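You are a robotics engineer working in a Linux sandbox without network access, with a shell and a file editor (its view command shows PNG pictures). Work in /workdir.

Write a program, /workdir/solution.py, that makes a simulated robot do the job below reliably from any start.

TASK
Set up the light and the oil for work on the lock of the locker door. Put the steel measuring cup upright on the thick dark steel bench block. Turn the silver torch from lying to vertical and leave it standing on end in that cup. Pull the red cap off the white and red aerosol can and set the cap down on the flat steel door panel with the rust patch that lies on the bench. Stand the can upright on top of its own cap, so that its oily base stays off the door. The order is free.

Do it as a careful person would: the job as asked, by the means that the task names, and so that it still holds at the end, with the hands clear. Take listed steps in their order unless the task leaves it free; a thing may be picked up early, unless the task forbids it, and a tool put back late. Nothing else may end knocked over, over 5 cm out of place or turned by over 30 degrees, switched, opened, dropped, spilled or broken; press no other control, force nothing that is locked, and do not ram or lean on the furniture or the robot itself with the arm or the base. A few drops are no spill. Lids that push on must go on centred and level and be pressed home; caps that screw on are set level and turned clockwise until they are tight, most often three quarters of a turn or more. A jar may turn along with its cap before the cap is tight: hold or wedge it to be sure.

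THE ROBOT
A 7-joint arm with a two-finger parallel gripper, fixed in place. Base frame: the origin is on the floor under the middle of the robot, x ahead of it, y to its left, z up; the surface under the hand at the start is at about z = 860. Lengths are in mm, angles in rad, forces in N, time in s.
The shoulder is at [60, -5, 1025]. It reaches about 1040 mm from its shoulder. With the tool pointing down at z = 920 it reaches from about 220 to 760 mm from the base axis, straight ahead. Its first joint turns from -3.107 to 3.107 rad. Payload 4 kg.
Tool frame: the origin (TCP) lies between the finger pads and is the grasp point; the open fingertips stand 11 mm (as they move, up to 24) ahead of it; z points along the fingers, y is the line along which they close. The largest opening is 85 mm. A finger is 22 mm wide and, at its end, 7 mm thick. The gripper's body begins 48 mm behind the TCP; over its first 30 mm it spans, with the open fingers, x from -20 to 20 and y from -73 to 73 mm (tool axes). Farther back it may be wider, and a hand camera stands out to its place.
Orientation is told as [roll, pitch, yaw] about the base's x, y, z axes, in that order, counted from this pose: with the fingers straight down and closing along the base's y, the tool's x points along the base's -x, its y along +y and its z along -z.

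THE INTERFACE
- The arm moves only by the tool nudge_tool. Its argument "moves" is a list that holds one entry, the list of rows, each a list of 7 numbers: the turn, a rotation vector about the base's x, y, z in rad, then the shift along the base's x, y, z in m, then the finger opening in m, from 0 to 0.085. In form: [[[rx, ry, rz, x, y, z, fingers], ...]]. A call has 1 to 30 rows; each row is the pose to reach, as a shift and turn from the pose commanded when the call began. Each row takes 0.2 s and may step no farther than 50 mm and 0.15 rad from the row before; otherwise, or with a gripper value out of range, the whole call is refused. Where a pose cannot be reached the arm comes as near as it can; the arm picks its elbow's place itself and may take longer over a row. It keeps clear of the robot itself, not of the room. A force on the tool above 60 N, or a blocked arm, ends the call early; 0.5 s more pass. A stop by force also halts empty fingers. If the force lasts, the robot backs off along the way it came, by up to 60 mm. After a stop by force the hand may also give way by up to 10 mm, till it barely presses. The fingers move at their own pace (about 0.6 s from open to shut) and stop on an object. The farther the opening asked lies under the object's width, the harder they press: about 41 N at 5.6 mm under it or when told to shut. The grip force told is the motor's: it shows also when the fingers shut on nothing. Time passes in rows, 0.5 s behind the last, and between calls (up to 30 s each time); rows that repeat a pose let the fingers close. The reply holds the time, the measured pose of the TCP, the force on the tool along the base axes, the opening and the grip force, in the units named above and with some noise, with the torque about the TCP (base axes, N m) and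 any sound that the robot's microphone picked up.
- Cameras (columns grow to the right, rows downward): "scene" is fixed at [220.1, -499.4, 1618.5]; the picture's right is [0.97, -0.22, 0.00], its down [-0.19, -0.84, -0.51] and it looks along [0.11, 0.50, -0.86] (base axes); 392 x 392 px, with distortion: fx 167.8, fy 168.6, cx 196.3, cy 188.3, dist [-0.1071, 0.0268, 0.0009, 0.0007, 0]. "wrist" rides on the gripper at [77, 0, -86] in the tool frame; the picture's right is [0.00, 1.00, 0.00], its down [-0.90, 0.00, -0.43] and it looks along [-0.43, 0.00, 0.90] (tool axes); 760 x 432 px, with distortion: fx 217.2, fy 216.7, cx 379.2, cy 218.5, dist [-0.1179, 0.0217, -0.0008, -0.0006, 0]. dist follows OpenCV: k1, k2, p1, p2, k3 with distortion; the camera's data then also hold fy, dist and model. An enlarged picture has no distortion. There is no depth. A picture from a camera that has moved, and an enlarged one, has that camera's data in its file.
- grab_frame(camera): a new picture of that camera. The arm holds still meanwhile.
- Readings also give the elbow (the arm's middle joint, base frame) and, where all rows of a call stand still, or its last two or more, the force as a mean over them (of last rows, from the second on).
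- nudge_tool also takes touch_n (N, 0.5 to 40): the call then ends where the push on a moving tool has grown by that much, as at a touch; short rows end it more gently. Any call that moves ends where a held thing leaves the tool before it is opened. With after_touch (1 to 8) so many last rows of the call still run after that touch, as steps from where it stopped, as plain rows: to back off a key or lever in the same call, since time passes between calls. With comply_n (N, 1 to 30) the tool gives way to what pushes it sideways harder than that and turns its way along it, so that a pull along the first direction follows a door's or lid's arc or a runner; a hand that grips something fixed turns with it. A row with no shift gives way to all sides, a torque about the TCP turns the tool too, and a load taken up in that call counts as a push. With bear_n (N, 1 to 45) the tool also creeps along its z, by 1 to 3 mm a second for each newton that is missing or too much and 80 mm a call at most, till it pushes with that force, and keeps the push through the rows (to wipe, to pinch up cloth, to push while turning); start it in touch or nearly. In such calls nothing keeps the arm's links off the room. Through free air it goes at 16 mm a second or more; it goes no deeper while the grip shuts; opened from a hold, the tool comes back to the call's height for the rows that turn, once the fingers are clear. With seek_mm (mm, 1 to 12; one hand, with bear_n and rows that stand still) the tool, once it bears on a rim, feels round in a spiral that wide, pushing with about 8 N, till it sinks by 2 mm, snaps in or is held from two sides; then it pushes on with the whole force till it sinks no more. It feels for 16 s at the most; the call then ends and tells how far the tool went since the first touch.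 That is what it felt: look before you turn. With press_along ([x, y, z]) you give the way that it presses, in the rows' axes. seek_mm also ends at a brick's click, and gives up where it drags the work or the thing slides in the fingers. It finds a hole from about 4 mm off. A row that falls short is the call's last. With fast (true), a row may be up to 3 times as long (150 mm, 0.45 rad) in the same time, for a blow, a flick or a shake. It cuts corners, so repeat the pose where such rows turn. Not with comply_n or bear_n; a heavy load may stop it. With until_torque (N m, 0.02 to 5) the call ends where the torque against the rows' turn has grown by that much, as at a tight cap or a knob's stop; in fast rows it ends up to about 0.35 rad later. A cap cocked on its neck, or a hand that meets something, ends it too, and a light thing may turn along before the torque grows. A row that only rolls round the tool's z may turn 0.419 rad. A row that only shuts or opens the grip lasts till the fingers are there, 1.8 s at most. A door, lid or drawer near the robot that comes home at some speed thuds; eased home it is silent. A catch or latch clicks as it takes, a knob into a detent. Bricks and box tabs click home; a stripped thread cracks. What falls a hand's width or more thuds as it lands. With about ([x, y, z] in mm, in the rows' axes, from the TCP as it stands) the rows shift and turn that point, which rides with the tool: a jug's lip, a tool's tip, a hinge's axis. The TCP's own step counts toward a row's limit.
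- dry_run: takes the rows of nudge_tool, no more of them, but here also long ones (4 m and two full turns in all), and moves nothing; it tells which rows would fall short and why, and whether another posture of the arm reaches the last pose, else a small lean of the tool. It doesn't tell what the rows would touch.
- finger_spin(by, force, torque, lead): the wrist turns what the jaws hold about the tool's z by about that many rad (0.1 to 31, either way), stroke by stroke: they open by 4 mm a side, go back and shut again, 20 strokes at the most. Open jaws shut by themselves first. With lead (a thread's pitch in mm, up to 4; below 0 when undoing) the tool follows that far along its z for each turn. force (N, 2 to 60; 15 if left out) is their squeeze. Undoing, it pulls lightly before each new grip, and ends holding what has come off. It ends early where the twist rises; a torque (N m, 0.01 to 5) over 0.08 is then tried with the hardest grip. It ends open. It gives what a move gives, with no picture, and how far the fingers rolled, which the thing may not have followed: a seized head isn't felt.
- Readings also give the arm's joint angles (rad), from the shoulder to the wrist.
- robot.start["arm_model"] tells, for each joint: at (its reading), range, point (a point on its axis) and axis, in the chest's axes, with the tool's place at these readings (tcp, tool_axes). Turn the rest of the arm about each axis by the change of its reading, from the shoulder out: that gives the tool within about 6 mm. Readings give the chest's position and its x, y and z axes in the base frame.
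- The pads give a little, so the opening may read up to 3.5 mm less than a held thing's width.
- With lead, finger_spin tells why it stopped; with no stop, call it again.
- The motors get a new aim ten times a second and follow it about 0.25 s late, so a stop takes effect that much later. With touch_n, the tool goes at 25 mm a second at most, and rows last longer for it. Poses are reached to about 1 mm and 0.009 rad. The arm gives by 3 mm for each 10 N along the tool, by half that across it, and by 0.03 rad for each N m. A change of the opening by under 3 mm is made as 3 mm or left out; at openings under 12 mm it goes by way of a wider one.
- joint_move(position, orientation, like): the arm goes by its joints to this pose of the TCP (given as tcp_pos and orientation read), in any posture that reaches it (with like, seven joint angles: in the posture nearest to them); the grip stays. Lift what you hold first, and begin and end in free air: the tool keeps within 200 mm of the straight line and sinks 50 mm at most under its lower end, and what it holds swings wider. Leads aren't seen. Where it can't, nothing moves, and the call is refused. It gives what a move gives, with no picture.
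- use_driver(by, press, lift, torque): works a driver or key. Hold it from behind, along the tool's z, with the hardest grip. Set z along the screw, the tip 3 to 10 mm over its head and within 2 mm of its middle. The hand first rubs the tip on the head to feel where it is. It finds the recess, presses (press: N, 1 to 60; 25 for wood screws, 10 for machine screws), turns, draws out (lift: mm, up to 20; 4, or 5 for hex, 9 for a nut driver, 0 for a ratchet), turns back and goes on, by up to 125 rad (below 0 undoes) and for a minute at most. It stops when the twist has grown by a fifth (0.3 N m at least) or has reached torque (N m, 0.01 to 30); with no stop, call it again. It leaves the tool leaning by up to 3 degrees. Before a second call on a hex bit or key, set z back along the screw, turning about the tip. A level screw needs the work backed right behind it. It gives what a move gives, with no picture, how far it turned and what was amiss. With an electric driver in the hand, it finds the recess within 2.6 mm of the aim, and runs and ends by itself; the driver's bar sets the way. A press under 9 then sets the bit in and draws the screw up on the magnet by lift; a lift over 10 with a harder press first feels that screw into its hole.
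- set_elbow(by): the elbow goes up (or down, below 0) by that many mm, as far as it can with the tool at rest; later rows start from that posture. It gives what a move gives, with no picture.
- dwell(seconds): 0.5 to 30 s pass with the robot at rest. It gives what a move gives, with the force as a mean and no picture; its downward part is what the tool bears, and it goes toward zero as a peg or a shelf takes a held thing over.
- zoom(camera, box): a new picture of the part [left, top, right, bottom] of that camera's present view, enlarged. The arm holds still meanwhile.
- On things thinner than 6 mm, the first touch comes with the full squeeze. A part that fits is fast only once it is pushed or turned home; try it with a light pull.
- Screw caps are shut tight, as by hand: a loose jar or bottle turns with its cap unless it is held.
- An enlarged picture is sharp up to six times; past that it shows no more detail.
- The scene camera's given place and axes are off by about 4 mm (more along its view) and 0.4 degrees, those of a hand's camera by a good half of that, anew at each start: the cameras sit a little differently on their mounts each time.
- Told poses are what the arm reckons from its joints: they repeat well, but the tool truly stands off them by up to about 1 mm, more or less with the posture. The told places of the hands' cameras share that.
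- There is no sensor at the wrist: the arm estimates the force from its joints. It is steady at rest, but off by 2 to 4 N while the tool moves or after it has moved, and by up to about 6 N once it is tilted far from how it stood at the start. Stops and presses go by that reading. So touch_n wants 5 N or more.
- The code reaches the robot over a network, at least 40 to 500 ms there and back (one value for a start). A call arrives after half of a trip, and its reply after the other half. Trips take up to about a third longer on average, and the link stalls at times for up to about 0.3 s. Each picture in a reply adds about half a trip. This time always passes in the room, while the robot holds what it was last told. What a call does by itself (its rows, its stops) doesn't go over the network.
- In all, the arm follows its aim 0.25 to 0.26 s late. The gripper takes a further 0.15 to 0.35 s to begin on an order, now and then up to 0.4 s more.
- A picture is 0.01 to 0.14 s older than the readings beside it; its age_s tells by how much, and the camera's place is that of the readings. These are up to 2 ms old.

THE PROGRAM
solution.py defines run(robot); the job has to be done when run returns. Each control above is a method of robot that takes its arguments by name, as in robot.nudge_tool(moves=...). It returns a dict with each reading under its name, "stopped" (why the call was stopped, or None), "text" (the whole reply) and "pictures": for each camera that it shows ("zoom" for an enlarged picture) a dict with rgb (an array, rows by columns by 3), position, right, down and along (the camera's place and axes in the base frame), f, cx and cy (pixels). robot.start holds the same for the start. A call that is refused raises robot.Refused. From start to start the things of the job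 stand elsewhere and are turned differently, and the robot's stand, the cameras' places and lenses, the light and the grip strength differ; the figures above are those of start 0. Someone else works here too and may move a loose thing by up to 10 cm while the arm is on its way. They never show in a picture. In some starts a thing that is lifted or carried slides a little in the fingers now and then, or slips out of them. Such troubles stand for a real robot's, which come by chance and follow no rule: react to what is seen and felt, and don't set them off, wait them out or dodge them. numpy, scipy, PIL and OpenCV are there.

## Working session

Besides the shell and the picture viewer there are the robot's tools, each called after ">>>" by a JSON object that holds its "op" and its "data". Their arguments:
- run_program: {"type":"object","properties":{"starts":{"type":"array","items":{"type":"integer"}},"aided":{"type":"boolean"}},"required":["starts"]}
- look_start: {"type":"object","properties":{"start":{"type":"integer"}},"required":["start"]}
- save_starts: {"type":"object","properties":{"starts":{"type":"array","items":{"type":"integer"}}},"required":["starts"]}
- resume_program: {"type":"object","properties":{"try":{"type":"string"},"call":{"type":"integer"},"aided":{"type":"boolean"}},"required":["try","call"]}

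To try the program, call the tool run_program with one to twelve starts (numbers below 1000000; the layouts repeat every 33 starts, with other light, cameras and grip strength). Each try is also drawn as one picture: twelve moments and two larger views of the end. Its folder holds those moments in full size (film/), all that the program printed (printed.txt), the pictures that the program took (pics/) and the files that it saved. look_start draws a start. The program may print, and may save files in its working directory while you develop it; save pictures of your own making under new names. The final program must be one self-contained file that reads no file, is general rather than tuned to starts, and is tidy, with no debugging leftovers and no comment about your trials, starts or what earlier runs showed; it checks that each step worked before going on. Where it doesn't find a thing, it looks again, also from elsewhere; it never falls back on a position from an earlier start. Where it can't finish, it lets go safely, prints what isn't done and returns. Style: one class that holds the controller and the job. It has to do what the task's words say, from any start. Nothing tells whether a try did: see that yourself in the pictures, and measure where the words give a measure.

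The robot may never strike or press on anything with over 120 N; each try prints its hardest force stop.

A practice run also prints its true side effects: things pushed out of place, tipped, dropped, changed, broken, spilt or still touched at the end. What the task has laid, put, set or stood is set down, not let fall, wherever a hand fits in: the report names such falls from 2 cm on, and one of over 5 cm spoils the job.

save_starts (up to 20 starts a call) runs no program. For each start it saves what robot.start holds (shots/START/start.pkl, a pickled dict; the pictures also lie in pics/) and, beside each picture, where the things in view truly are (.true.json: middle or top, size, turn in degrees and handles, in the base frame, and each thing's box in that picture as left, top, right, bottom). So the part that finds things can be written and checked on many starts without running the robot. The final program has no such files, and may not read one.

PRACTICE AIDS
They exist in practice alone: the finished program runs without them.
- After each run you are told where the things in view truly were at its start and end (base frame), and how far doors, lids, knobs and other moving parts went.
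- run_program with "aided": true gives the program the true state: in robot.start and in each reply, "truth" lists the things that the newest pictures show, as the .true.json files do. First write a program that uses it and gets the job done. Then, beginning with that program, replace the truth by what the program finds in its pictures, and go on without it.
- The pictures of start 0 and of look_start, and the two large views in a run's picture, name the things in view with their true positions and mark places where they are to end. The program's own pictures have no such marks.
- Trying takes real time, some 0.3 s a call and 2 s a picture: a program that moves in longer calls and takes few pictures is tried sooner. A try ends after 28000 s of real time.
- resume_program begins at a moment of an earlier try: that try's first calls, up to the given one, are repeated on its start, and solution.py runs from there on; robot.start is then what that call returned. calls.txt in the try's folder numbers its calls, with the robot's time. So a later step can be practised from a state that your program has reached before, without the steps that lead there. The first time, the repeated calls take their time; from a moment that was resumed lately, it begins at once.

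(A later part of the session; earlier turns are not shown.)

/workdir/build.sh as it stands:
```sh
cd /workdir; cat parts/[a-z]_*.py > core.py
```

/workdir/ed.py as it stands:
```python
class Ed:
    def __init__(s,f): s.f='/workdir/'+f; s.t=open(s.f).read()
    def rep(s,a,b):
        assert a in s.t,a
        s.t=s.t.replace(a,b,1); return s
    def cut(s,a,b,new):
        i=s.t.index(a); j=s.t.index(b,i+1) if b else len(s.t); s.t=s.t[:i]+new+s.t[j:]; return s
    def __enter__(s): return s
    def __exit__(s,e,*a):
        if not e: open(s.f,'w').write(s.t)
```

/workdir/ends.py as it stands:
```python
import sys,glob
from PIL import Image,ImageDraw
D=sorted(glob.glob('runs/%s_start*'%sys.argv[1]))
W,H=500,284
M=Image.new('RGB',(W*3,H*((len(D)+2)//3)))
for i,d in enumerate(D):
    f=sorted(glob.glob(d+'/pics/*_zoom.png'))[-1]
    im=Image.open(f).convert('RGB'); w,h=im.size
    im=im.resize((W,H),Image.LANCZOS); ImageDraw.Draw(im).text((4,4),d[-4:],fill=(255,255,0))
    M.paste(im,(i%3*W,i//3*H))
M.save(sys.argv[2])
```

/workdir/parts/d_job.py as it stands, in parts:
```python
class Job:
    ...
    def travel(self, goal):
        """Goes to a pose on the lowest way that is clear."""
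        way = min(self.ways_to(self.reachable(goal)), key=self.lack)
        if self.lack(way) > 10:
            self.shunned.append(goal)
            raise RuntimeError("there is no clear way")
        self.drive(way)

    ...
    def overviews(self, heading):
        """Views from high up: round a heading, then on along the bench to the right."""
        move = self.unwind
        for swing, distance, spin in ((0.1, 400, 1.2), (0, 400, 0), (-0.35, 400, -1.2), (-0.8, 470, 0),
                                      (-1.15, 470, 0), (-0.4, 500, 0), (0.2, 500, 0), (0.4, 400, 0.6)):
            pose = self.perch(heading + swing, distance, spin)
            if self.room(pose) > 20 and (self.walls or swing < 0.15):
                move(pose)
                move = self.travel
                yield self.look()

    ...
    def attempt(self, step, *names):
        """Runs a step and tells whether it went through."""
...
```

View /tmp/a.png

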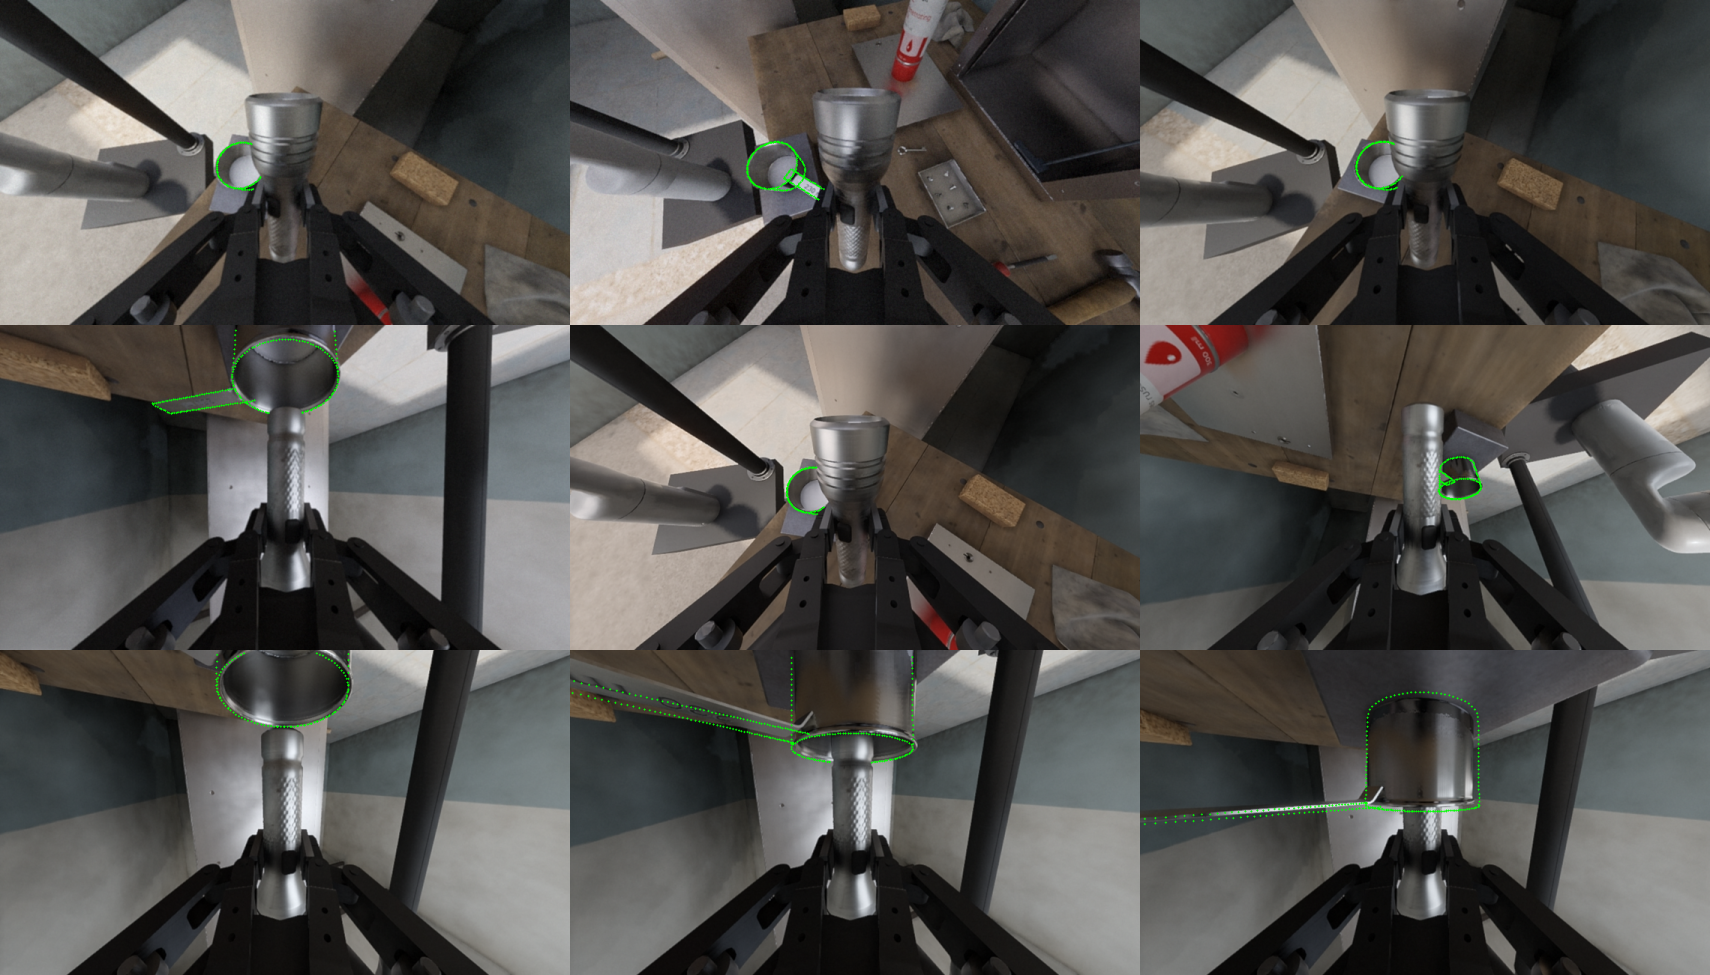

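```bash
cd /workdir && for d in runs/0[234]*_start*; do [ -f $d/log.txt ] || continue; n=$(grep -c "pull_cap grip fingers" $d/log.txt); [ $n -gt 0 ] || continue; echo "${d##*start} $n $(grep 'pull_cap grip fingers' $d/log.txt | tail -1 | sed -E 's/.*, ([0-9.]+)\] q.* w [0-9.]+ ([0-9]+).*/\1 \2/')"; done | sort -n | awk '{a[$1]=a[$1]" "$2"@"$3; g[$1]=$4} END{for(k in a) print k"("g[k]"N):"a[k]}' | sort -n | tr '\n' ';'; echo; grep "pull_cap grip fingers" runs/047_start2032/log.txt | sed -E 's/ q \[[^]]*\]//; s/, /,/g; s/ke pull_cap grip fingers//' | cut -c1-90 | tail -12; ls -t /tmp/*.py | head -30 | tr '\n' ' '; grep -l "click" *.py runs/*/solution.py 2>/dev/null | head
```

```text
0(41N): 1@1006.9 7@1006.9;1(21N): 15@1010.1 39@1006.2 5@1006.2;2(34N): 1@1006.9 1@1007.3 1@1007.5 2@1007.3;3(29N): 1@1007.2 2@1006.8;4(36N): 1@1008.1 1@1008.3 1@1008.5;5(33N): 1@1007.0 1@1007.1 1@1007.2;6(28N): 2@1006.6;7(43N): 1@1006.6 2@1006.4;8(27N): 3@1005.3 3@1005.7 3@1005.9 4@1005.2;9(44N): 1@1007.9;10(40N): 1@1006.4 1@1007.1;11(30N): 1@1007.8 2@1006.7;12(23N): 2@1006.5;13(35N): 6@1010.0;14(41N): 1@1006.9 1@1007.4 2@1006.8 3@1006.8;15(22N): 1@1006.6;16(39N): 5@1005.2;17(26N): 1@1006.5 1@1006.8 1@1006.8 2@1007.0 2@1007.0;18(40N): 2@1006.7;19(20N): 1@1006.1 2@1006.5 3@1006.4 4@1006.4;20(40N): 3@1006.7;21(40N): 2@1006.6 2@1006.7;22(44N): 1@1007.2;23(23N): 2@1006.6;24(36N): 1@1007.4 1@1007.8 2@1006.7 2@1006.9;25(34N): 2@1007.3;26(36N): 1@1007.9;28(23N): 1@1007.7;29(45N): 3@1006.0;30(21N): 14@1007.3 2@1006.5;126(43N): 1@1006.8;159(26N): 1@1007.8;161(26N): 2@1006.8;166(41N): 23@1005.4 4@1005.7;168(25N): 1@1007.1;169(28N): 1@1007.2;170(39N): 5@1006.6;172(22N): 2@1006.1;175(20N): 2@1006.0;176(38N): 2@1007.0;177(32N): 2@1006.9;2000(30N): 1@1008.2;2006(22N): 1@1007.4;2014(24N): 2@1006.8;2016(44N):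 1@1007.6;2018(29N): 2@1006.6;2024(31N): 1@1007.0 1@1007.3;2029(27N): 17@1007.8 3@1006.4;2032(31N): 14@1004.3 19@1004.4;
47 t94  [360,315,1006.4] F [-2,0,1] w 65.5 31  
50 t98  [360,314,1005.8] F [0,2,0] w 65.5 31  
53 t103  [360,314,1006.1] F [-1,1,-1] w 65.5 31  
56 t107  [360,315,1004.3] F [-1,1,0] w 65.5 31  
59 t112  [360,314,1004.6] F [-1,2,-1] w 65.5 30  
62 t116  [360,315,1003.9] F [0,0,-2] w 65.5 31  
65 t120  [360,314,1002.9] F [-2,1,1] w 65.5 30  
68 t125  [360,315,1011.9] F [0,0,1] w 65.5 30   MOVED can [8,-5,-1] dy-1 t1 MOVED cap [6,-
92 t164  [360,317,1006.3] F [-2,1,-2] w 65.5 31  
95 t169  [360,317,1006.5] F [-2,2,2] w 65.5 31  
98 t174  [360,317,1005.0] F [0,1,0] w 65.5 31  
101 t178  [359,316,1004.4] F [-2,1,0] w 65.5 31   heard: pop
/tmp/t31.py /tmp/e3.py /tmp/t30.py /tmp/t29.py /tmp/e2.py /tmp/e1.py 
```

```bash
cd /workdir && cat > /tmp/e4.py <<'EOF'
import sys; sys.path.insert(0,'/workdir')
from ed import Ed
with Ed('parts/d_job.py') as e:
    e.rep('''        move = self.unwind
''','''        unwound = False
''')
    e.rep('''                move(pose)
                move = self.travel
''','''                if unwound:
                    self.travel(pose)
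                else:
                    unwound = self.attempt(self.unwind, pose)
''')
EOF
python3 /tmp/e4.py && sh build.sh && awk 'length>112 {print FILENAME": "FNR": "length}' core.py; grep -n "def overviews" -A15 core.py; cp core.py core_048.py; cp core.py solution.py; python3 -c "import solution"; grep -nE "open\(|pickle|truth|import " solution.py
```

```text
781:    def overviews(self, heading):
782-        """Views from high up: round a heading, then on along the bench to the right."""
783-        unwound = False
784-        for swing, distance, spin in ((0.1, 400, 1.2), (0, 400, 0), (-0.35, 400, -1.2), (-0.8, 470, 0),
785-                                      (-1.15, 470, 0), (-0.4, 500, 0), (0.2, 500, 0), (0.4, 400, 0.6)):
786-            pose = self.perch(heading + swing, distance, spin)
787-            if self.room(pose) > 20 and (self.walls or swing < 0.15):
788-                if unwound:
789-                    self.travel(pose)
790-                else:
791-                    unwound = self.attempt(self.unwind, pose)
792-                yield self.look()
793-
794-    def views_round(self, spot):
795-        """Views from high up of the bench round a spot; each adds the most to what the others show."""
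796-        steps = np.arange(-600, 601, 50)
5:import cv2
6:import numpy as np
7:from scipy.ndimage import gaussian_filter1d
8:from scipy.spatial.transform import Rotation
```

>>> {"op": "run_program", "data": {"starts": [2035,2036,2037,2038,2039,2040,2041,2042,2043,2044,2045,2046]}}

```text
start 2035: the program ran to its end; ended at 234 s after 119 calls; force stops 0; side effects: none; picture: runs/048_start2035/film.png
truly, at the start (base frame, mm): measuring cup middle [541.0, 78.0, 886.0], turned -112.0 degrees; steel bench block middle [240.0, 315.0, 885.0], turned 112.0 degrees; torch middle [674.0, -64.0, 882.0], turned -33.0 degrees; penetrating oil can middle [413.0, 267.0, 941.0], turned -40.0 degrees; locker box door panel middle [395.0, 574.0, 870.0], turned -47.0 degrees; lid middle [413.0, 267.0, 1013.0], turned -40.0 degrees; spare locker key middle [491.0, 371.0, 862.0], turned 25.0 degrees
truly, at the end (base frame, mm): measuring cup middle [278.0, 336.0, 936.0], turned 30.0 degrees; steel bench block middle [240.0, 315.0, 885.0], turned 112.0 degrees; torch middle [241.0, 315.0, 997.0], turned 126.0 degrees; penetrating oil can middle [396.0, 573.0, 1006.0], turned 18.0 degrees; locker box door panel middle [395.0, 574.0, 870.0], turned -47.0 degrees; lid middle [396.0, 572.0, 903.0], turned -28.0 degrees; locker box door stop middle [548.0, 630.0, 985.0], turned to 40.0 degrees (shut -45.0, open 60.0); left fixing tab middle [638.0, 666.0, 1125.0], turned to 50.0 degrees (shut 0.0, open 60.0); spare locker key middle [491.0, 371.0, 862.0], turned 25.0 degrees; locker box hinge middle [734.0, 444.0, 985.0], turned to 0.0 degrees (shut 0.0, open 95.0); screw tray middle [590.0, 308.0, 869.0], turned -45.0 degrees; right fixing tab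 middle [801.0, 504.0, 1125.0], turned to 50.0 degrees (shut 0.0, open 60.0); steel locker box middle [734.0, 595.0, 987.0], turned -45.0 degrees
truly, parts that move: locker box hinge turns from 0 (shut) to 95 (open) degrees: 0 at the start, 0 to 0 on the way, 0 at the end; locker box door stop turns from -45 (shut) to 60 (open) degrees: 40 at the start, 40 to 40 on the way, 40 at the end; right fixing tab turns from 0 (shut) to 60 (open) degrees: 50 at the start, 50 to 50 on the way, 50 at the end; locker box door lock barrel turns from 0 (shut) to 360 (open) degrees: -0 at the start, -0 to -0 on the way, 0 at the end; left fixing tab turns from 0 (shut) to 60 (open) degrees: 50 at the start, 50 to 50 on the way, 50 at the end; bent end of the strip turns from 0 (shut) to 60 (open) degrees: 35 at the start, 35 to 35 on the way, 35 at the end

start 2036: the program ran to its end; ended at 191 s after 115 calls; force stops 0; side effects: none; picture: runs/048_start2036/film.png
truly, at the start (base frame, mm): measuring cup middle [460.0, 148.0, 886.0], turned 30.0 degrees; steel bench block middle [62.0, 519.0, 885.0], turned -70.0 degrees; torch middle [575.0, -42.0, 882.0], turned 116.0 degrees; penetrating oil can middle [274.0, 248.0, 941.0], turned 69.0 degrees; locker box door panel middle [395.0, 574.0, 870.0], turned -47.0 degrees; lid middle [274.0, 248.0, 1013.0], turned 69.0 degrees
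truly, at the end (base frame, mm): measuring cup middle [62.0, 561.0, 936.0], turned 89.0 degrees; steel bench block middle [62.0, 519.0, 885.0], turned -70.0 degrees; torch middle [59.0, 520.0, 997.0], turned 155.0 degrees; penetrating oil can middle [395.0, 574.0, 1006.0], turned 130.0 degrees; locker box door panel middle [395.0, 574.0, 870.0], turned -47.0 degrees; lid middle [395.0, 575.0, 903.0], turned 86.0 degrees; locker box door stop middle [548.0, 630.0, 985.0], turned to 40.0 degrees (shut -45.0, open 60.0); left fixing tab middle [638.0, 666.0, 1125.0], turned to 50.0 degrees (shut 0.0, open 60.0); spare locker key middle [491.0, 371.0, 862.0], turned 25.0 degrees; locker box hinge middle [734.0, 444.0, 985.0], turned to 0.0 degrees (shut 0.0, open 95.0); screw tray middle [590.0, 308.0, 869.0], turned -45.0 degrees; right fixing tab middle [801.0, 504.0, 1125.0], turned to 50.0 degrees (shut 0.0, open 60.0); steel locker box middle [734.0, 595.0, 987.0], turned -45.0 degrees
truly, parts that move: locker box door stop turns from -45 (shut) to 60 (open) degrees: 40 at the start, 40 to 40 on the way, 40 at the end; left fixing tab turns from 0 (shut) to 60 (open) degrees: 50 at the start, 50 to 50 on the way, 50 at the end; locker box hinge turns from 0 (shut) to 95 (open) degrees: 0 at the start, 0 to 0 on the way, 0 at the end; left bench drawer slides from 0 (shut) to 320 (open) mm: 0 at the start, 0 to 0 on the way, 0 at the end; middle bench drawer slides from 0 (shut) to 320 (open) mm: 0 at the start, 0 to 0 on the way, 0 at the end; locker box door lock barrel turns from 0 (shut) to 360 (open) degrees: -0 at the start, -0 to -0 on the way, 0 at the end; right fixing tab turns from 0 (shut) to 60 (open) degrees: 50 at the start, 50 to 50 on the way, 50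 at the end

start 2037: the program ran to its end; ended at 203 s after 116 calls; force stops 0; side effects: none; picture: runs/048_start2037/film.png
truly, at the start (base frame, mm): measuring cup middle [492.0, 110.0, 886.0], turned -57.0 degrees; steel bench block middle [172.0, 460.0, 885.0], turned -49.0 degrees; torch middle [716.0, -90.0, 882.0], turned -73.0 degrees; penetrating oil can middle [337.0, 350.0, 941.0], turned -106.0 degrees; locker box door panel middle [430.0, 610.0, 870.0], turned -47.0 degrees; lid middle [337.0, 350.0, 1013.0], turned -106.0 degrees
truly, at the end (base frame, mm): measuring cup middle [194.0, 495.0, 936.0], turned 60.0 degrees; steel bench block middle [172.0, 460.0, 885.0], turned -49.0 degrees; torch middle [174.0, 457.0, 997.0], turned 140.0 degrees; penetrating oil can middle [410.0, 589.0, 1006.0], turned -137.0 degrees; locker box door panel middle [430.0, 610.0, 870.0], turned -47.0 degrees; lid middle [410.0, 590.0, 903.0], turned -109.0 degrees; locker box door stop middle [583.0, 665.0, 985.0], turned to 40.0 degrees (shut -45.0, open 60.0); spare locker key middle [527.0, 407.0, 862.0], turned 25.0 degrees; left fixing tab middle [673.0, 702.0, 1125.0], turned to 50.0 degrees (shut 0.0, open 60.0); locker box hinge middle [770.0, 480.0, 985.0], turned to 0.0 degrees (shut 0.0, open 95.0); screw tray middle [626.0, 343.0, 869.0], turned -45.0 degrees; right fixing tab middle [836.0, 539.0, 1125.0], turned to 50.0 degrees (shut 0.0, open 60.0); steel locker box middle [769.0, 631.0, 987.0], turned -45.0 degrees
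truly, parts that move: locker box door stop turns from -45 (shut) to 60 (open) degrees: 40 at the start, 40 to 40 on the way, 40 at the end; left bench drawer slides from 0 (shut) to 320 (open) mm: 0 at the start, 0 to 0 on the way, 0 at the end; middle bench drawer slides from 0 (shut) to 320 (open) mm: 0 at the start, 0 to 0 on the way, 0 at the end; locker box door lock barrel turns from 0 (shut) to 360 (open) degrees: -0 at the start, -0 to -0 on the way, 0 at the end; left fixing tab turns from 0 (shut) to 60 (open) degrees: 50 at the start, 50 to 50 on the way, 50 at the end; locker box hinge turns from 0 (shut) to 95 (open) degrees: 0 at the start, 0 to 0 on the way, 0 at the end; right fixing tab turns from 0 (shut) to 60 (open) degrees: 50 at the start, 50 to 50 on the way, 50 at the end; right bench drawer slides from 0 (shut) to 320 (open) mm: 0 at the start, 0 to 0 on the way, 0 at the end

start 2038: the program ran to its end; ended at 293 s after 157 calls; force stops 0; side effects: none; picture: runs/048_start2038/film.png
truly, at the start (base frame, mm): measuring cup middle [477.0, 186.0, 886.0], turned 42.0 degrees; steel bench block middle [153.0, 548.0, 885.0], turned -123.0 degrees; torch middle [798.0, -99.0, 882.0], turned -175.0 degrees; penetrating oil can middle [476.0, 381.0, 941.0], turned -154.0 degrees; locker box door panel middle [501.0, 610.0, 870.0], turned -47.0 degrees; lid middle [476.0, 381.0, 1013.0], turned -154.0 degrees
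truly, at the end (base frame, mm): measuring cup middle [150.0, 590.0, 936.0], turned 93.0 degrees; steel bench block middle [153.0, 548.0, 885.0], turned -123.0 degrees; torch middle [154.0, 547.0, 997.0], turned 132.0 degrees; penetrating oil can middle [487.0, 549.0, 1006.0], turned -125.0 degrees; locker box door panel middle [501.0, 610.0, 870.0], turned -47.0 degrees; lid middle [485.0, 548.0, 903.0], turned -136.0 degrees; spare locker key middle [597.0, 407.0, 862.0], turned 25.0 degrees; locker box door stop middle [654.0, 665.0, 985.0], turned to 40.0 degrees (shut -45.0, open 60.0); hinge screw middle [654.0, 356.0, 865.0], turned -25.0 degrees; hinge screw middle [686.0, 384.0, 865.0], turned -105.0 degrees; hinge screw middle [680.0, 329.0, 865.0], turned 15.0 degrees; screw tray middle [696.0, 343.0, 869.0], turned -45.0 degrees; left fixing tab middle [744.0, 702.0, 1125.0], turned to 50.0 degrees (shut 0.0, open 60.0); hinge screw middle [711.0, 313.0, 865.0], turned -155.0 degrees; hinge screw middle [739.0, 331.0, 865.0], turned 125.0 degrees; locker box hinge middle [840.0, 480.0, 985.0], turned to 0.0 degrees (shut 0.0, open 95.0)
truly, parts that move: locker box door stop turns from -45 (shut) to 60 (open) degrees: 40 at the start, 40 to 40 on the way, 40 at the end; locker box hinge turns from 0 (shut) to 95 (open) degrees: 0 at the start, 0 to 0 on the way, 0 at the end; left fixing tab turns from 0 (shut) to 60 (open) degrees: 50 at the start, 50 to 50 on the way, 50 at the end; left bench drawer slides from 0 (shut) to 320 (open) mm: 0 at the start, 0 to 0 on the way, 0 at the end; middle bench drawer slides from 0 (shut) to 320 (open) mm: 0 at the start, 0 to 0 on the way, 0 at the end; locker box door lock barrel turns from 0 (shut) to 360 (open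) degrees: -0 at the start, -0 to -0 on the way, 0 at the end; right bench drawer slides from 0 (shut) to 320 (open) mm: 0 at the start, 0 to 0 on the way, 0 at the end; vice jaw slides from 0 (shut) to 80 (open) mm: 0 at the start, 0 to 0 on the way, 0 at the end
move: the cup has left the fingers
move: the torch has left the fingers

start 2039: the program ran to its end; ended at 203 s after 119 calls; force stops 0; side effects: none; picture: runs/048_start2039/film.png
truly, at the start (base frame, mm): measuring cup middle [361.0, -311.0, 886.0], turned -71.0 degrees; steel bench block middle [334.0, -106.0, 885.0], turned 87.0 degrees; torch middle [430.0, -552.0, 882.0], turned -51.0 degrees; penetrating oil can middle [425.0, 62.0, 941.0], turned -27.0 degrees; locker box door panel middle [685.0, 76.0, 870.0], turned -92.0 degrees; lid middle [425.0, 62.0, 1013.0], turned -27.0 degrees
truly, at the end (base frame, mm): measuring cup middle [361.0, -138.0, 936.0], turned -51.0 degrees; steel bench block middle [334.0, -106.0, 885.0], turned 87.0 degrees; torch middle [332.0, -107.0, 997.0], turned 60.0 degrees; penetrating oil can middle [684.0, 75.0, 1006.0], turned -60.0 degrees; locker box door panel middle [685.0, 76.0, 870.0], turned -92.0 degrees; lid middle [686.0, 75.0, 903.0], turned -47.0 degrees; locker box door stop middle [833.0, 8.0, 985.0], turned to 40.0 degrees (shut -45.0, open 60.0); left fixing tab middle [922.0, -30.0, 1125.0], turned to 50.0 degrees (shut 0.0, open 60.0); spare locker key middle [610.0, -135.0, 862.0], turned -20.0 degrees; hinge screw middle [657.0, -214.0, 865.0], turned -150.0 degrees; locker box hinge middle [834.0, -255.0, 985.0], turned to 0.0 degrees (shut 0.0, open 95.0); screw tray middle [635.0, -250.0, 869.0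], turned -90.0 degrees; right fixing tab middle [922.0, -260.0, 1125.0], turned to 50.0 degrees (shut 0.0, open 60.0); steel locker box middle [940.0, -148.0, 987.0], turned -90.0 degrees
truly, parts that move: locker box door stop turns from -45 (shut) to 60 (open) degrees: 40 at the start, 40 to 40 on the way, 40 at the end; left fixing tab turns from 0 (shut) to 60 (open) degrees: 50 at the start, 50 to 50 on the way, 50 at the end; left bench drawer slides from 0 (shut) to 320 (open) mm: 0 at the start, 0 to 0 on the way, 0 at the end; locker box door lock barrel turns from 0 (shut) to 360 (open) degrees: -0 at the start, -0 to -0 on the way, 0 at the end; middle bench drawer slides from 0 (shut) to 320 (open) mm: 0 at the start, 0 to 0 on the way, 0 at the end; locker box hinge turns from 0 (shut) to 95 (open) degrees: 0 at the start, 0 to 0 on the way, 0 at the end; right fixing tab turns from 0 (shut) to 60 (open) degrees: 50 at the start, 50 to 50 on the way, 50 at the end; right bench drawer slides from 0 (shut) to 320 (open) mm: 0 at the start, 0 to 0 on the way, 0 at the end

start 2040: the program ran to its end; ended at 257 s after 130 calls; force stops 0; side effects: none; picture: runs/048_start2040/film.png
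truly, at the start (base frame, mm): measuring cup middle [362.0, 250.0, 886.0], turned 139.0 degrees; steel bench block middle [57.0, 553.0, 885.0], turned -166.0 degrees; torch middle [643.0, -15.0, 882.0], turned 26.0 degrees; penetrating oil can middle [346.0, 439.0, 941.0], turned -71.0 degrees; locker box door panel middle [431.0, 609.0, 870.0], turned -47.0 degrees; lid middle [346.0, 439.0, 1013.0], turned -71.0 degrees
truly, at the end (base frame, mm): measuring cup middle [49.0, 593.0, 936.0], turned 104.0 degrees; steel bench block middle [57.0, 553.0, 885.0], turned -166.0 degrees; torch middle [61.0, 551.0, 997.0], turned 147.0 degrees; locker box door panel middle [431.0, 609.0, 870.0], turned -47.0 degrees; lid middle [388.0, 593.0, 913.0], turned -129.0 degrees; sanding block middle [226.0, 792.0, 875.0], turned 40.0 degrees
truly, parts that move: locker box door stop turns from -45 (shut) to 60 (open) degrees: 40 at the start, 40 to 40 on the way, 40 at the end; left bench drawer slides from 0 (shut) to 320 (open) mm: 0 at the start, 0 to 0 on the way, 0 at the end; left fixing tab turns from 0 (shut) to 60 (open) degrees: 50 at the start, 50 to 50 on the way, 50 at the end; locker box hinge turns from 0 (shut) to 95 (open) degrees: 0 at the start, 0 to 0 on the way, 0 at the end; locker box door lock barrel turns from 0 (shut) to 360 (open) degrees: -0 at the start, -0 to -0 on the way, 0 at the end; middle bench drawer slides from 0 (shut) to 320 (open) mm: 0 at the start, 0 to 0 on the way, 0 at the end; bent end of the strip turns from 0 (shut) to 60 (open) degrees: 35 at the start, 35 to 35 on the way, 35 at the end
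move: the cap has left the fingers
move: there is no grip for the cap
move: there is no grip for the cap
move: there is no grip for the cap
move: there is no grip for the cap
move: there is no grip for the cap
Not done: the cap does not stand on the door.
Not done: the can does not stand on the cap.

start 2041: the program ran to its end; ended at 220 s after 117 calls; force stops 0; side effects: none; picture: runs/048_start2041/film.png
truly, at the start (base frame, mm): measuring cup middle [508.0, 89.0, 886.0], turned 62.0 degrees; steel bench block middle [150.0, 412.0, 885.0], turned 53.0 degrees; torch middle [750.0, -128.0, 882.0], turned 33.0 degrees; penetrating oil can middle [348.0, 142.0, 941.0], turned 77.0 degrees; locker box door panel middle [466.0, 504.0, 870.0], turned -47.0 degrees; lid middle [348.0, 142.0, 1013.0], turned 77.0 degrees; spare locker key middle [562.0, 301.0, 862.0], turned 25.0 degrees
truly, at the end (base frame, mm): measuring cup middle [152.0, 452.0, 936.0], turned 92.0 degrees; steel bench block middle [150.0, 412.0, 885.0], turned 53.0 degrees; torch middle [153.0, 411.0, 997.0], turned 158.0 degrees; penetrating oil can middle [466.0, 504.0, 1006.0], turned 170.0 degrees; locker box door panel middle [466.0, 504.0, 870.0], turned -47.0 degrees; lid middle [464.0, 502.0, 903.0], turned 92.0 degrees; locker box door stop middle [619.0, 559.0, 985.0], turned to 40.0 degrees (shut -45.0, open 60.0); left fixing tab middle [709.0, 596.0, 1125.0], turned to 50.0 degrees (shut 0.0, open 60.0); spare locker key middle [562.0, 301.0, 862.0], turned 25.0 degrees; locker box hinge middle [805.0, 374.0, 985.0], turned to 0.0 degrees (shut 0.0, open 95.0); hinge screw middle [651.0, 278.0, 865.0], turned -105.0 degrees; screw tray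 middle [661.0, 237.0, 869.0], turned -45.0 degrees; right fixing tab middle [871.0, 433.0, 1125.0], turned to 50.0 degrees (shut 0.0, open 60.0); steel locker box middle [804.0, 525.0, 987.0], turned -45.0 degrees
truly, parts that move: locker box hinge turns from 0 (shut) to 95 (open) degrees: 0 at the start, 0 to 0 on the way, 0 at the end; middle bench drawer slides from 0 (shut) to 320 (open) mm: 0 at the start, 0 to 0 on the way, 0 at the end; locker box door stop turns from -45 (shut) to 60 (open) degrees: 40 at the start, 40 to 40 on the way, 40 at the end; left fixing tab turns from 0 (shut) to 60 (open) degrees: 50 at the start, 50 to 50 on the way, 50 at the end; locker box door lock barrel turns from 0 (shut) to 360 (open) degrees: -0 at the start, -0 to -0 on the way, -0 at the end; bent end of the strip turns from 0 (shut) to 60 (open) degrees: 35 at the start, 35 to 35 on the way, 35 at the end; right fixing tab turns from 0 (shut) to 60 (open) degrees: 50 at the start, 50 to 50 on the way, 50 at the end

start 2042: the program ran to its end; ended at 262 s after 129 calls; force stops 0; side effects: none; picture: runs/048_start2042/film.png
truly, at the start (base frame, mm): measuring cup middle [428.0, 204.0, 886.0], turned 61.0 degrees; steel bench block middle [58.0, 596.0, 885.0], turned 136.0 degrees; torch middle [503.0, 99.0, 882.0], turned 54.0 degrees; penetrating oil can middle [387.0, 376.0, 941.0], turned 63.0 degrees; locker box door panel middle [430.0, 610.0, 870.0], turned -47.0 degrees; lid middle [387.0, 376.0, 1013.0], turned 63.0 degrees
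truly, at the end (base frame, mm): measuring cup middle [51.0, 637.0, 936.0], turned 104.0 degrees; steel bench block middle [58.0, 596.0, 885.0], turned 136.0 degrees; torch middle [61.0, 601.0, 997.0], turned -109.0 degrees; penetrating oil can middle [411.0, 589.0, 1006.0], turned 110.0 degrees; locker box door panel middle [430.0, 610.0, 870.0], turned -47.0 degrees; lid middle [411.0, 590.0, 903.0], turned 69.0 degrees; locker box door stop middle [583.0, 665.0, 985.0], turned to 40.0 degrees (shut -45.0, open 60.0); spare locker key middle [527.0, 407.0, 862.0], turned 25.0 degrees; left fixing tab middle [673.0, 702.0, 1125.0], turned to 50.0 degrees (shut 0.0, open 60.0); locker box hinge middle [770.0, 480.0, 985.0], turned to 0.0 degrees (shut 0.0, open 95.0); screw tray middle [626.0, 343.0, 869.0], turned -45.0 degrees; right fixing tab middle [836.0, 539.0, 1125.0], turned to 50.0 degrees (shut 0.0, open 60.0); steel locker box middle [769.0, 631.0, 987.0], turned -45.0 degrees
truly, parts that move: locker box door stop turns from -45 (shut) to 60 (open) degrees: 40 at the start, 40 to 40 on the way, 40 at the end; locker box hinge turns from 0 (shut) to 95 (open) degrees: 0 at the start, 0 to 0 on the way, 0 at the end; left bench drawer slides from 0 (shut) to 320 (open) mm: 0 at the start, 0 to 0 on the way, 0 at the end; left fixing tab turns from 0 (shut) to 60 (open) degrees: 50 at the start, 50 to 50 on the way, 50 at the end; locker box door lock barrel turns from 0 (shut) to 360 (open) degrees: -0 at the start, -0 to -0 on the way, 0 at the end; middle bench drawer slides from 0 (shut) to 320 (open) mm: 0 at the start, 0 to 0 on the way, 0 at the end; right fixing tab turns from 0 (shut) to 60 (open) degrees: 50 at the start, 50 to 50 on the way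, 50 at the end

start 2043: the program ran to its end; ended at 253 s after 126 calls; force stops 0; side effects: none; picture: runs/048_start2043/film.png
truly, at the start (base frame, mm): measuring cup middle [519.0, 135.0, 886.0], turned 134.0 degrees; steel bench block middle [391.0, 371.0, 885.0], turned 96.0 degrees; torch middle [721.0, 59.0, 882.0], turned -134.0 degrees; penetrating oil can middle [590.0, 255.0, 941.0], turned -106.0 degrees; locker box door panel middle [536.0, 574.0, 870.0], turned -47.0 degrees; lid middle [590.0, 255.0, 1013.0], turned -106.0 degrees
truly, at the end (base frame, mm): measuring cup middle [410.0, 409.0, 936.0], turned 62.0 degrees; steel bench block middle [391.0, 371.0, 885.0], turned 96.0 degrees; torch middle [390.0, 371.0, 997.0], turned 118.0 degrees; penetrating oil can middle [529.0, 520.0, 1006.0], turned -75.0 degrees; locker box door panel middle [536.0, 574.0, 870.0], turned -47.0 degrees; lid middle [528.0, 519.0, 903.0], turned -62.0 degrees; spare locker key middle [633.0, 371.0, 862.0], turned 25.0 degrees; locker box door stop middle [689.0, 630.0, 985.0], turned to 40.0 degrees (shut -45.0, open 60.0); hinge screw middle [689.0, 320.0, 865.0], turned -25.0 degrees; hinge screw middle [721.0, 349.0, 865.0], turned -105.0 degrees; hinge screw middle [715.0, 294.0, 865.0], turned 15.0 degrees; screw tray middle [732.0, 308.0, 869.0], turned -45.0 degrees; hinge screw middle [740.0, 322.0, 865.0], turned 55.0 degrees; left fixing tab middle [779.0, 667.0, 1125.0], turned to 50.0 degrees (shut 0.0, open 60.0); locker box hinge middle [876.0, 445.0, 985.0], turned to 0.0 degrees (shut 0.0, open 95.0); hinge screw middle [774.0, 295.0, 865.0], turned 125.0 degrees
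truly, parts that move: locker box hinge turns from 0 (shut) to 95 (open) degrees: 0 at the start, 0 to 0 on the way, 0 at the end; middle bench drawer slides from 0 (shut) to 320 (open) mm: 0 at the start, 0 to 0 on the way, 0 at the end; locker box door stop turns from -45 (shut) to 60 (open) degrees: 40 at the start, 40 to 40 on the way, 40 at the end; right fixing tab turns from 0 (shut) to 60 (open) degrees: 50 at the start, 50 to 50 on the way, 50 at the end; left bench drawer slides from 0 (shut) to 320 (open) mm: 0 at the start, 0 to 0 on the way, 0 at the end; locker box door lock barrel turns from 0 (shut) to 360 (open) degrees: -0 at the start, -0 to -0 on the way, 0 at the end; left fixing tab turns from 0 (shut) to 60 (open) degrees: 50 at the start, 50 to 50 on the way, 50 at the end; right bench drawer slides from 0 (shut) to 320 (open) mm: 0 at the start, 0 to 0 on the way, 0 at the end

start 2044: the program ran to its end; ended at 405 s after 214 calls; force stops 0; side effects: none; picture: runs/048_start2044/film.png
truly, at the start (base frame, mm): measuring cup middle [396.0, 81.0, 886.0], turned 118.0 degrees; steel bench block middle [85.0, 436.0, 885.0], turned 102.0 degrees; torch middle [714.0, -31.0, 882.0], turned 139.0 degrees; penetrating oil can middle [304.0, 201.0, 941.0], turned -86.0 degrees; locker box door panel middle [430.0, 539.0, 870.0], turned -47.0 degrees; lid middle [304.0, 201.0, 1013.0], turned -86.0 degrees
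truly, at the end (base frame, mm): measuring cup middle [76.0, 477.0, 936.0], turned 102.0 degrees; steel bench block middle [85.0, 436.0, 885.0], turned 102.0 degrees; torch middle [86.0, 435.0, 997.0], turned 156.0 degrees; penetrating oil can middle [430.0, 538.0, 1006.0], turned -12.0 degrees; locker box door panel middle [430.0, 539.0, 870.0], turned -47.0 degrees; lid middle [432.0, 538.0, 903.0], turned -72.0 degrees; locker box door stop middle [583.0, 595.0, 985.0], turned to 40.0 degrees (shut -45.0, open 60.0); left fixing tab middle [673.0, 631.0, 1125.0], turned to 50.0 degrees (shut 0.0, open 60.0); spare locker key middle [527.0, 336.0, 862.0], turned 25.0 degrees; locker box hinge middle [770.0, 409.0, 985.0], turned to 0.0 degrees (shut 0.0, open 95.0); screw tray middle [626.0, 272.0, 869.0], turned -45.0 degrees; right fixing tab middle [836.0, 469.0, 1125.0], turned to 50.0 degrees (shut 0.0, open 60.0); steel locker box middle [769.0, 560.0, 987.0], turned -45.0 degrees
truly, parts that move: locker box door stop turns from -45 (shut) to 60 (open) degrees: 40 at the start, 40 to 40 on the way, 40 at the end; left fixing tab turns from 0 (shut) to 60 (open) degrees: 50 at the start, 50 to 50 on the way, 50 at the end; locker box hinge turns from 0 (shut) to 95 (open) degrees: 0 at the start, 0 to 0 on the way, 0 at the end; middle bench drawer slides from 0 (shut) to 320 (open) mm: 0 at the start, 0 to 0 on the way, 0 at the end; left bench drawer slides from 0 (shut) to 320 (open) mm: 0 at the start, 0 to 0 on the way, 0 at the end; locker box door lock barrel turns from 0 (shut) to 360 (open) degrees: -0 at the start, -0 to -0 on the way, -0 at the end; right bench drawer slides from 0 (shut) to 320 (open) mm: 0 at the start, 0 to 0 on the way, 0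 at the end; bent end of the strip turns from 0 (shut) to 60 (open) degrees: 35 at the start, 35 to 35 on the way, 35 at the end
move: the cup has left the fingers
move: the torch has left the fingers
move: the torch has left the fingers
move: the torch has left the fingers
move: the torch has left the fingers

start 2045: the program ran to its end; ended at 275 s after 133 calls; force stops 0; side effects: none; picture: runs/048_start2045/film.png
truly, at the start (base frame, mm): measuring cup middle [464.0, 112.0, 886.0], turned 119.0 degrees; steel bench block middle [170.0, 540.0, 885.0], turned -57.0 degrees; torch middle [628.0, 19.0, 882.0], turned -179.0 degrees; penetrating oil can middle [311.0, 245.0, 941.0], turned 137.0 degrees; locker box door panel middle [466.0, 574.0, 870.0], turned -47.0 degrees; lid middle [311.0, 245.0, 1013.0], turned 137.0 degrees; spare locker key middle [562.0, 371.0, 862.0], turned 25.0 degrees
truly, at the end (base frame, mm): measuring cup middle [170.0, 586.0, 936.0], turned 90.0 degrees; steel bench block middle [170.0, 540.0, 885.0], turned -57.0 degrees; torch middle [169.0, 545.0, 997.0], turned 127.0 degrees; penetrating oil can middle [489.0, 550.0, 1006.0], turned -163.0 degrees; locker box door panel middle [466.0, 574.0, 870.0], turned -47.0 degrees; lid middle [490.0, 550.0, 903.0], turned 152.0 degrees; locker box door stop middle [619.0, 630.0, 985.0], turned to 40.0 degrees (shut -45.0, open 60.0); spare locker key middle [562.0, 371.0, 862.0], turned 25.0 degrees; left fixing tab middle [709.0, 667.0, 1125.0], turned to 50.0 degrees (shut 0.0, open 60.0); hinge screw middle [651.0, 349.0, 865.0], turned -105.0 degrees; screw tray middle [661.0, 308.0, 869.0], turned -45.0 degrees; locker box hinge middle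 [805.0, 445.0, 985.0], turned to 0.0 degrees (shut 0.0, open 95.0); right fixing tab middle [871.0, 504.0, 1125.0], turned to 50.0 degrees (shut 0.0, open 60.0); steel locker box middle [804.0, 596.0, 987.0], turned -45.0 degrees
truly, parts that move: locker box door stop turns from -45 (shut) to 60 (open) degrees: 40 at the start, 40 to 40 on the way, 40 at the end; left fixing tab turns from 0 (shut) to 60 (open) degrees: 50 at the start, 50 to 50 on the way, 50 at the end; locker box hinge turns from 0 (shut) to 95 (open) degrees: 0 at the start, 0 to 0 on the way, 0 at the end; locker box door lock barrel turns from 0 (shut) to 360 (open) degrees: -0 at the start, -0 to -0 on the way, 0 at the end; right fixing tab turns from 0 (shut) to 60 (open) degrees: 50 at the start, 50 to 50 on the way, 50 at the end
move: the torch has left the fingers

start 2046: the program ran to its end; ended at 255 s after 125 calls; force stops 0; side effects: none; picture: runs/048_start2046/film.png
truly, at the start (base frame, mm): measuring cup middle [434.0, -324.0, 886.0], turned 158.0 degrees; steel bench block middle [408.0, 73.0, 885.0], turned 57.0 degrees; torch middle [359.0, -523.0, 882.0], turned 73.0 degrees; penetrating oil can middle [418.0, -86.0, 941.0], turned -134.0 degrees; locker box door panel middle [685.0, 76.0, 870.0], turned -92.0 degrees; lid middle [418.0, -86.0, 1013.0], turned -134.0 degrees
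truly, at the end (base frame, mm): measuring cup middle [444.0, 49.0, 936.0], turned -32.0 degrees; steel bench block middle [408.0, 73.0, 885.0], turned 57.0 degrees; torch middle [408.0, 70.0, 997.0], turned 92.0 degrees; penetrating oil can middle [685.0, 76.0, 1006.0], turned -150.0 degrees; locker box door panel middle [685.0, 76.0, 870.0], turned -92.0 degrees; lid middle [685.0, 76.0, 903.0], turned -120.0 degrees; locker box door stop middle [833.0, 8.0, 985.0], turned to 40.0 degrees (shut -45.0, open 60.0); left fixing tab middle [922.0, -30.0, 1125.0], turned to 50.0 degrees (shut 0.0, open 60.0); spare locker key middle [610.0, -135.0, 862.0], turned -20.0 degrees; locker box hinge middle [834.0, -255.0, 985.0], turned to 0.0 degrees (shut 0.0, open 95.0); screw tray middle [635.0, -250.0, 869.0], turned -90.0 degrees; right fixing tab middle [922.0, -260.0, 1125.0], turned to 50.0 degrees (shut 0.0, open 60.0); steel locker box middle [940.0, -148.0, 987.0], turned -90.0 degrees
truly, parts that move: locker box door stop turns from -45 (shut) to 60 (open) degrees: 40 at the start, 40 to 40 on the way, 40 at the end; locker box hinge turns from 0 (shut) to 95 (open) degrees: 0 at the start, 0 to 0 on the way, 0 at the end; left fixing tab turns from 0 (shut) to 60 (open) degrees: 50 at the start, 50 to 50 on the way, 50 at the end; middle bench drawer slides from 0 (shut) to 320 (open) mm: 0 at the start, 0 to 0 on the way, 0 at the end; left bench drawer slides from 0 (shut) to 320 (open) mm: 0 at the start, 0 to 0 on the way, 0 at the end; locker box door lock barrel turns from 0 (shut) to 360 (open) degrees: -0 at the start, -0 to -0 on the way, 0 at the end; right fixing tab turns from 0 (shut) to 60 (open) degrees: 50 at the start, 50 to 50 on the way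, 50 at the end; right bench drawer slides from 0 (shut) to 320 (open) mm: 0 at the start, 0 to 0 on the way, 0 at the end
```

```bash
cd /workdir && python3 ends.py 048 /tmp/e48.png; ls runs/048_start2040/pics/*.png | xargs -n1 basename | cut -c1-3| tr '\n' ' '; grep -n zoom runs/048_start2040/calls.txt | awk '{print $1,$2}' | cut -d: -f2 | head -22 | tr '\n' ';'
```

```text
000 000 001 002 005 007 010 012 015 017 021 029 032 034 037 039 045 048 050 054 057 059 063 066 068 072 074 077 081 084 086 090 092 096 099 101 104 106 109 114 116 119 122 125 129 131 134 137 142 145 148 151 154 158 1 0.1;2 0.4;4 5.5;6 9.3;8 13.3;10 16.1;12 35.3;14 37.1;17 41.2;24 50.0;26 52.2;28 54.4;30 57.5;32 60.7;37 67.8;39 70.2;41 73.5;44 80.7;46 83.2;48 86.2;51 93.4;53 96.6;
```

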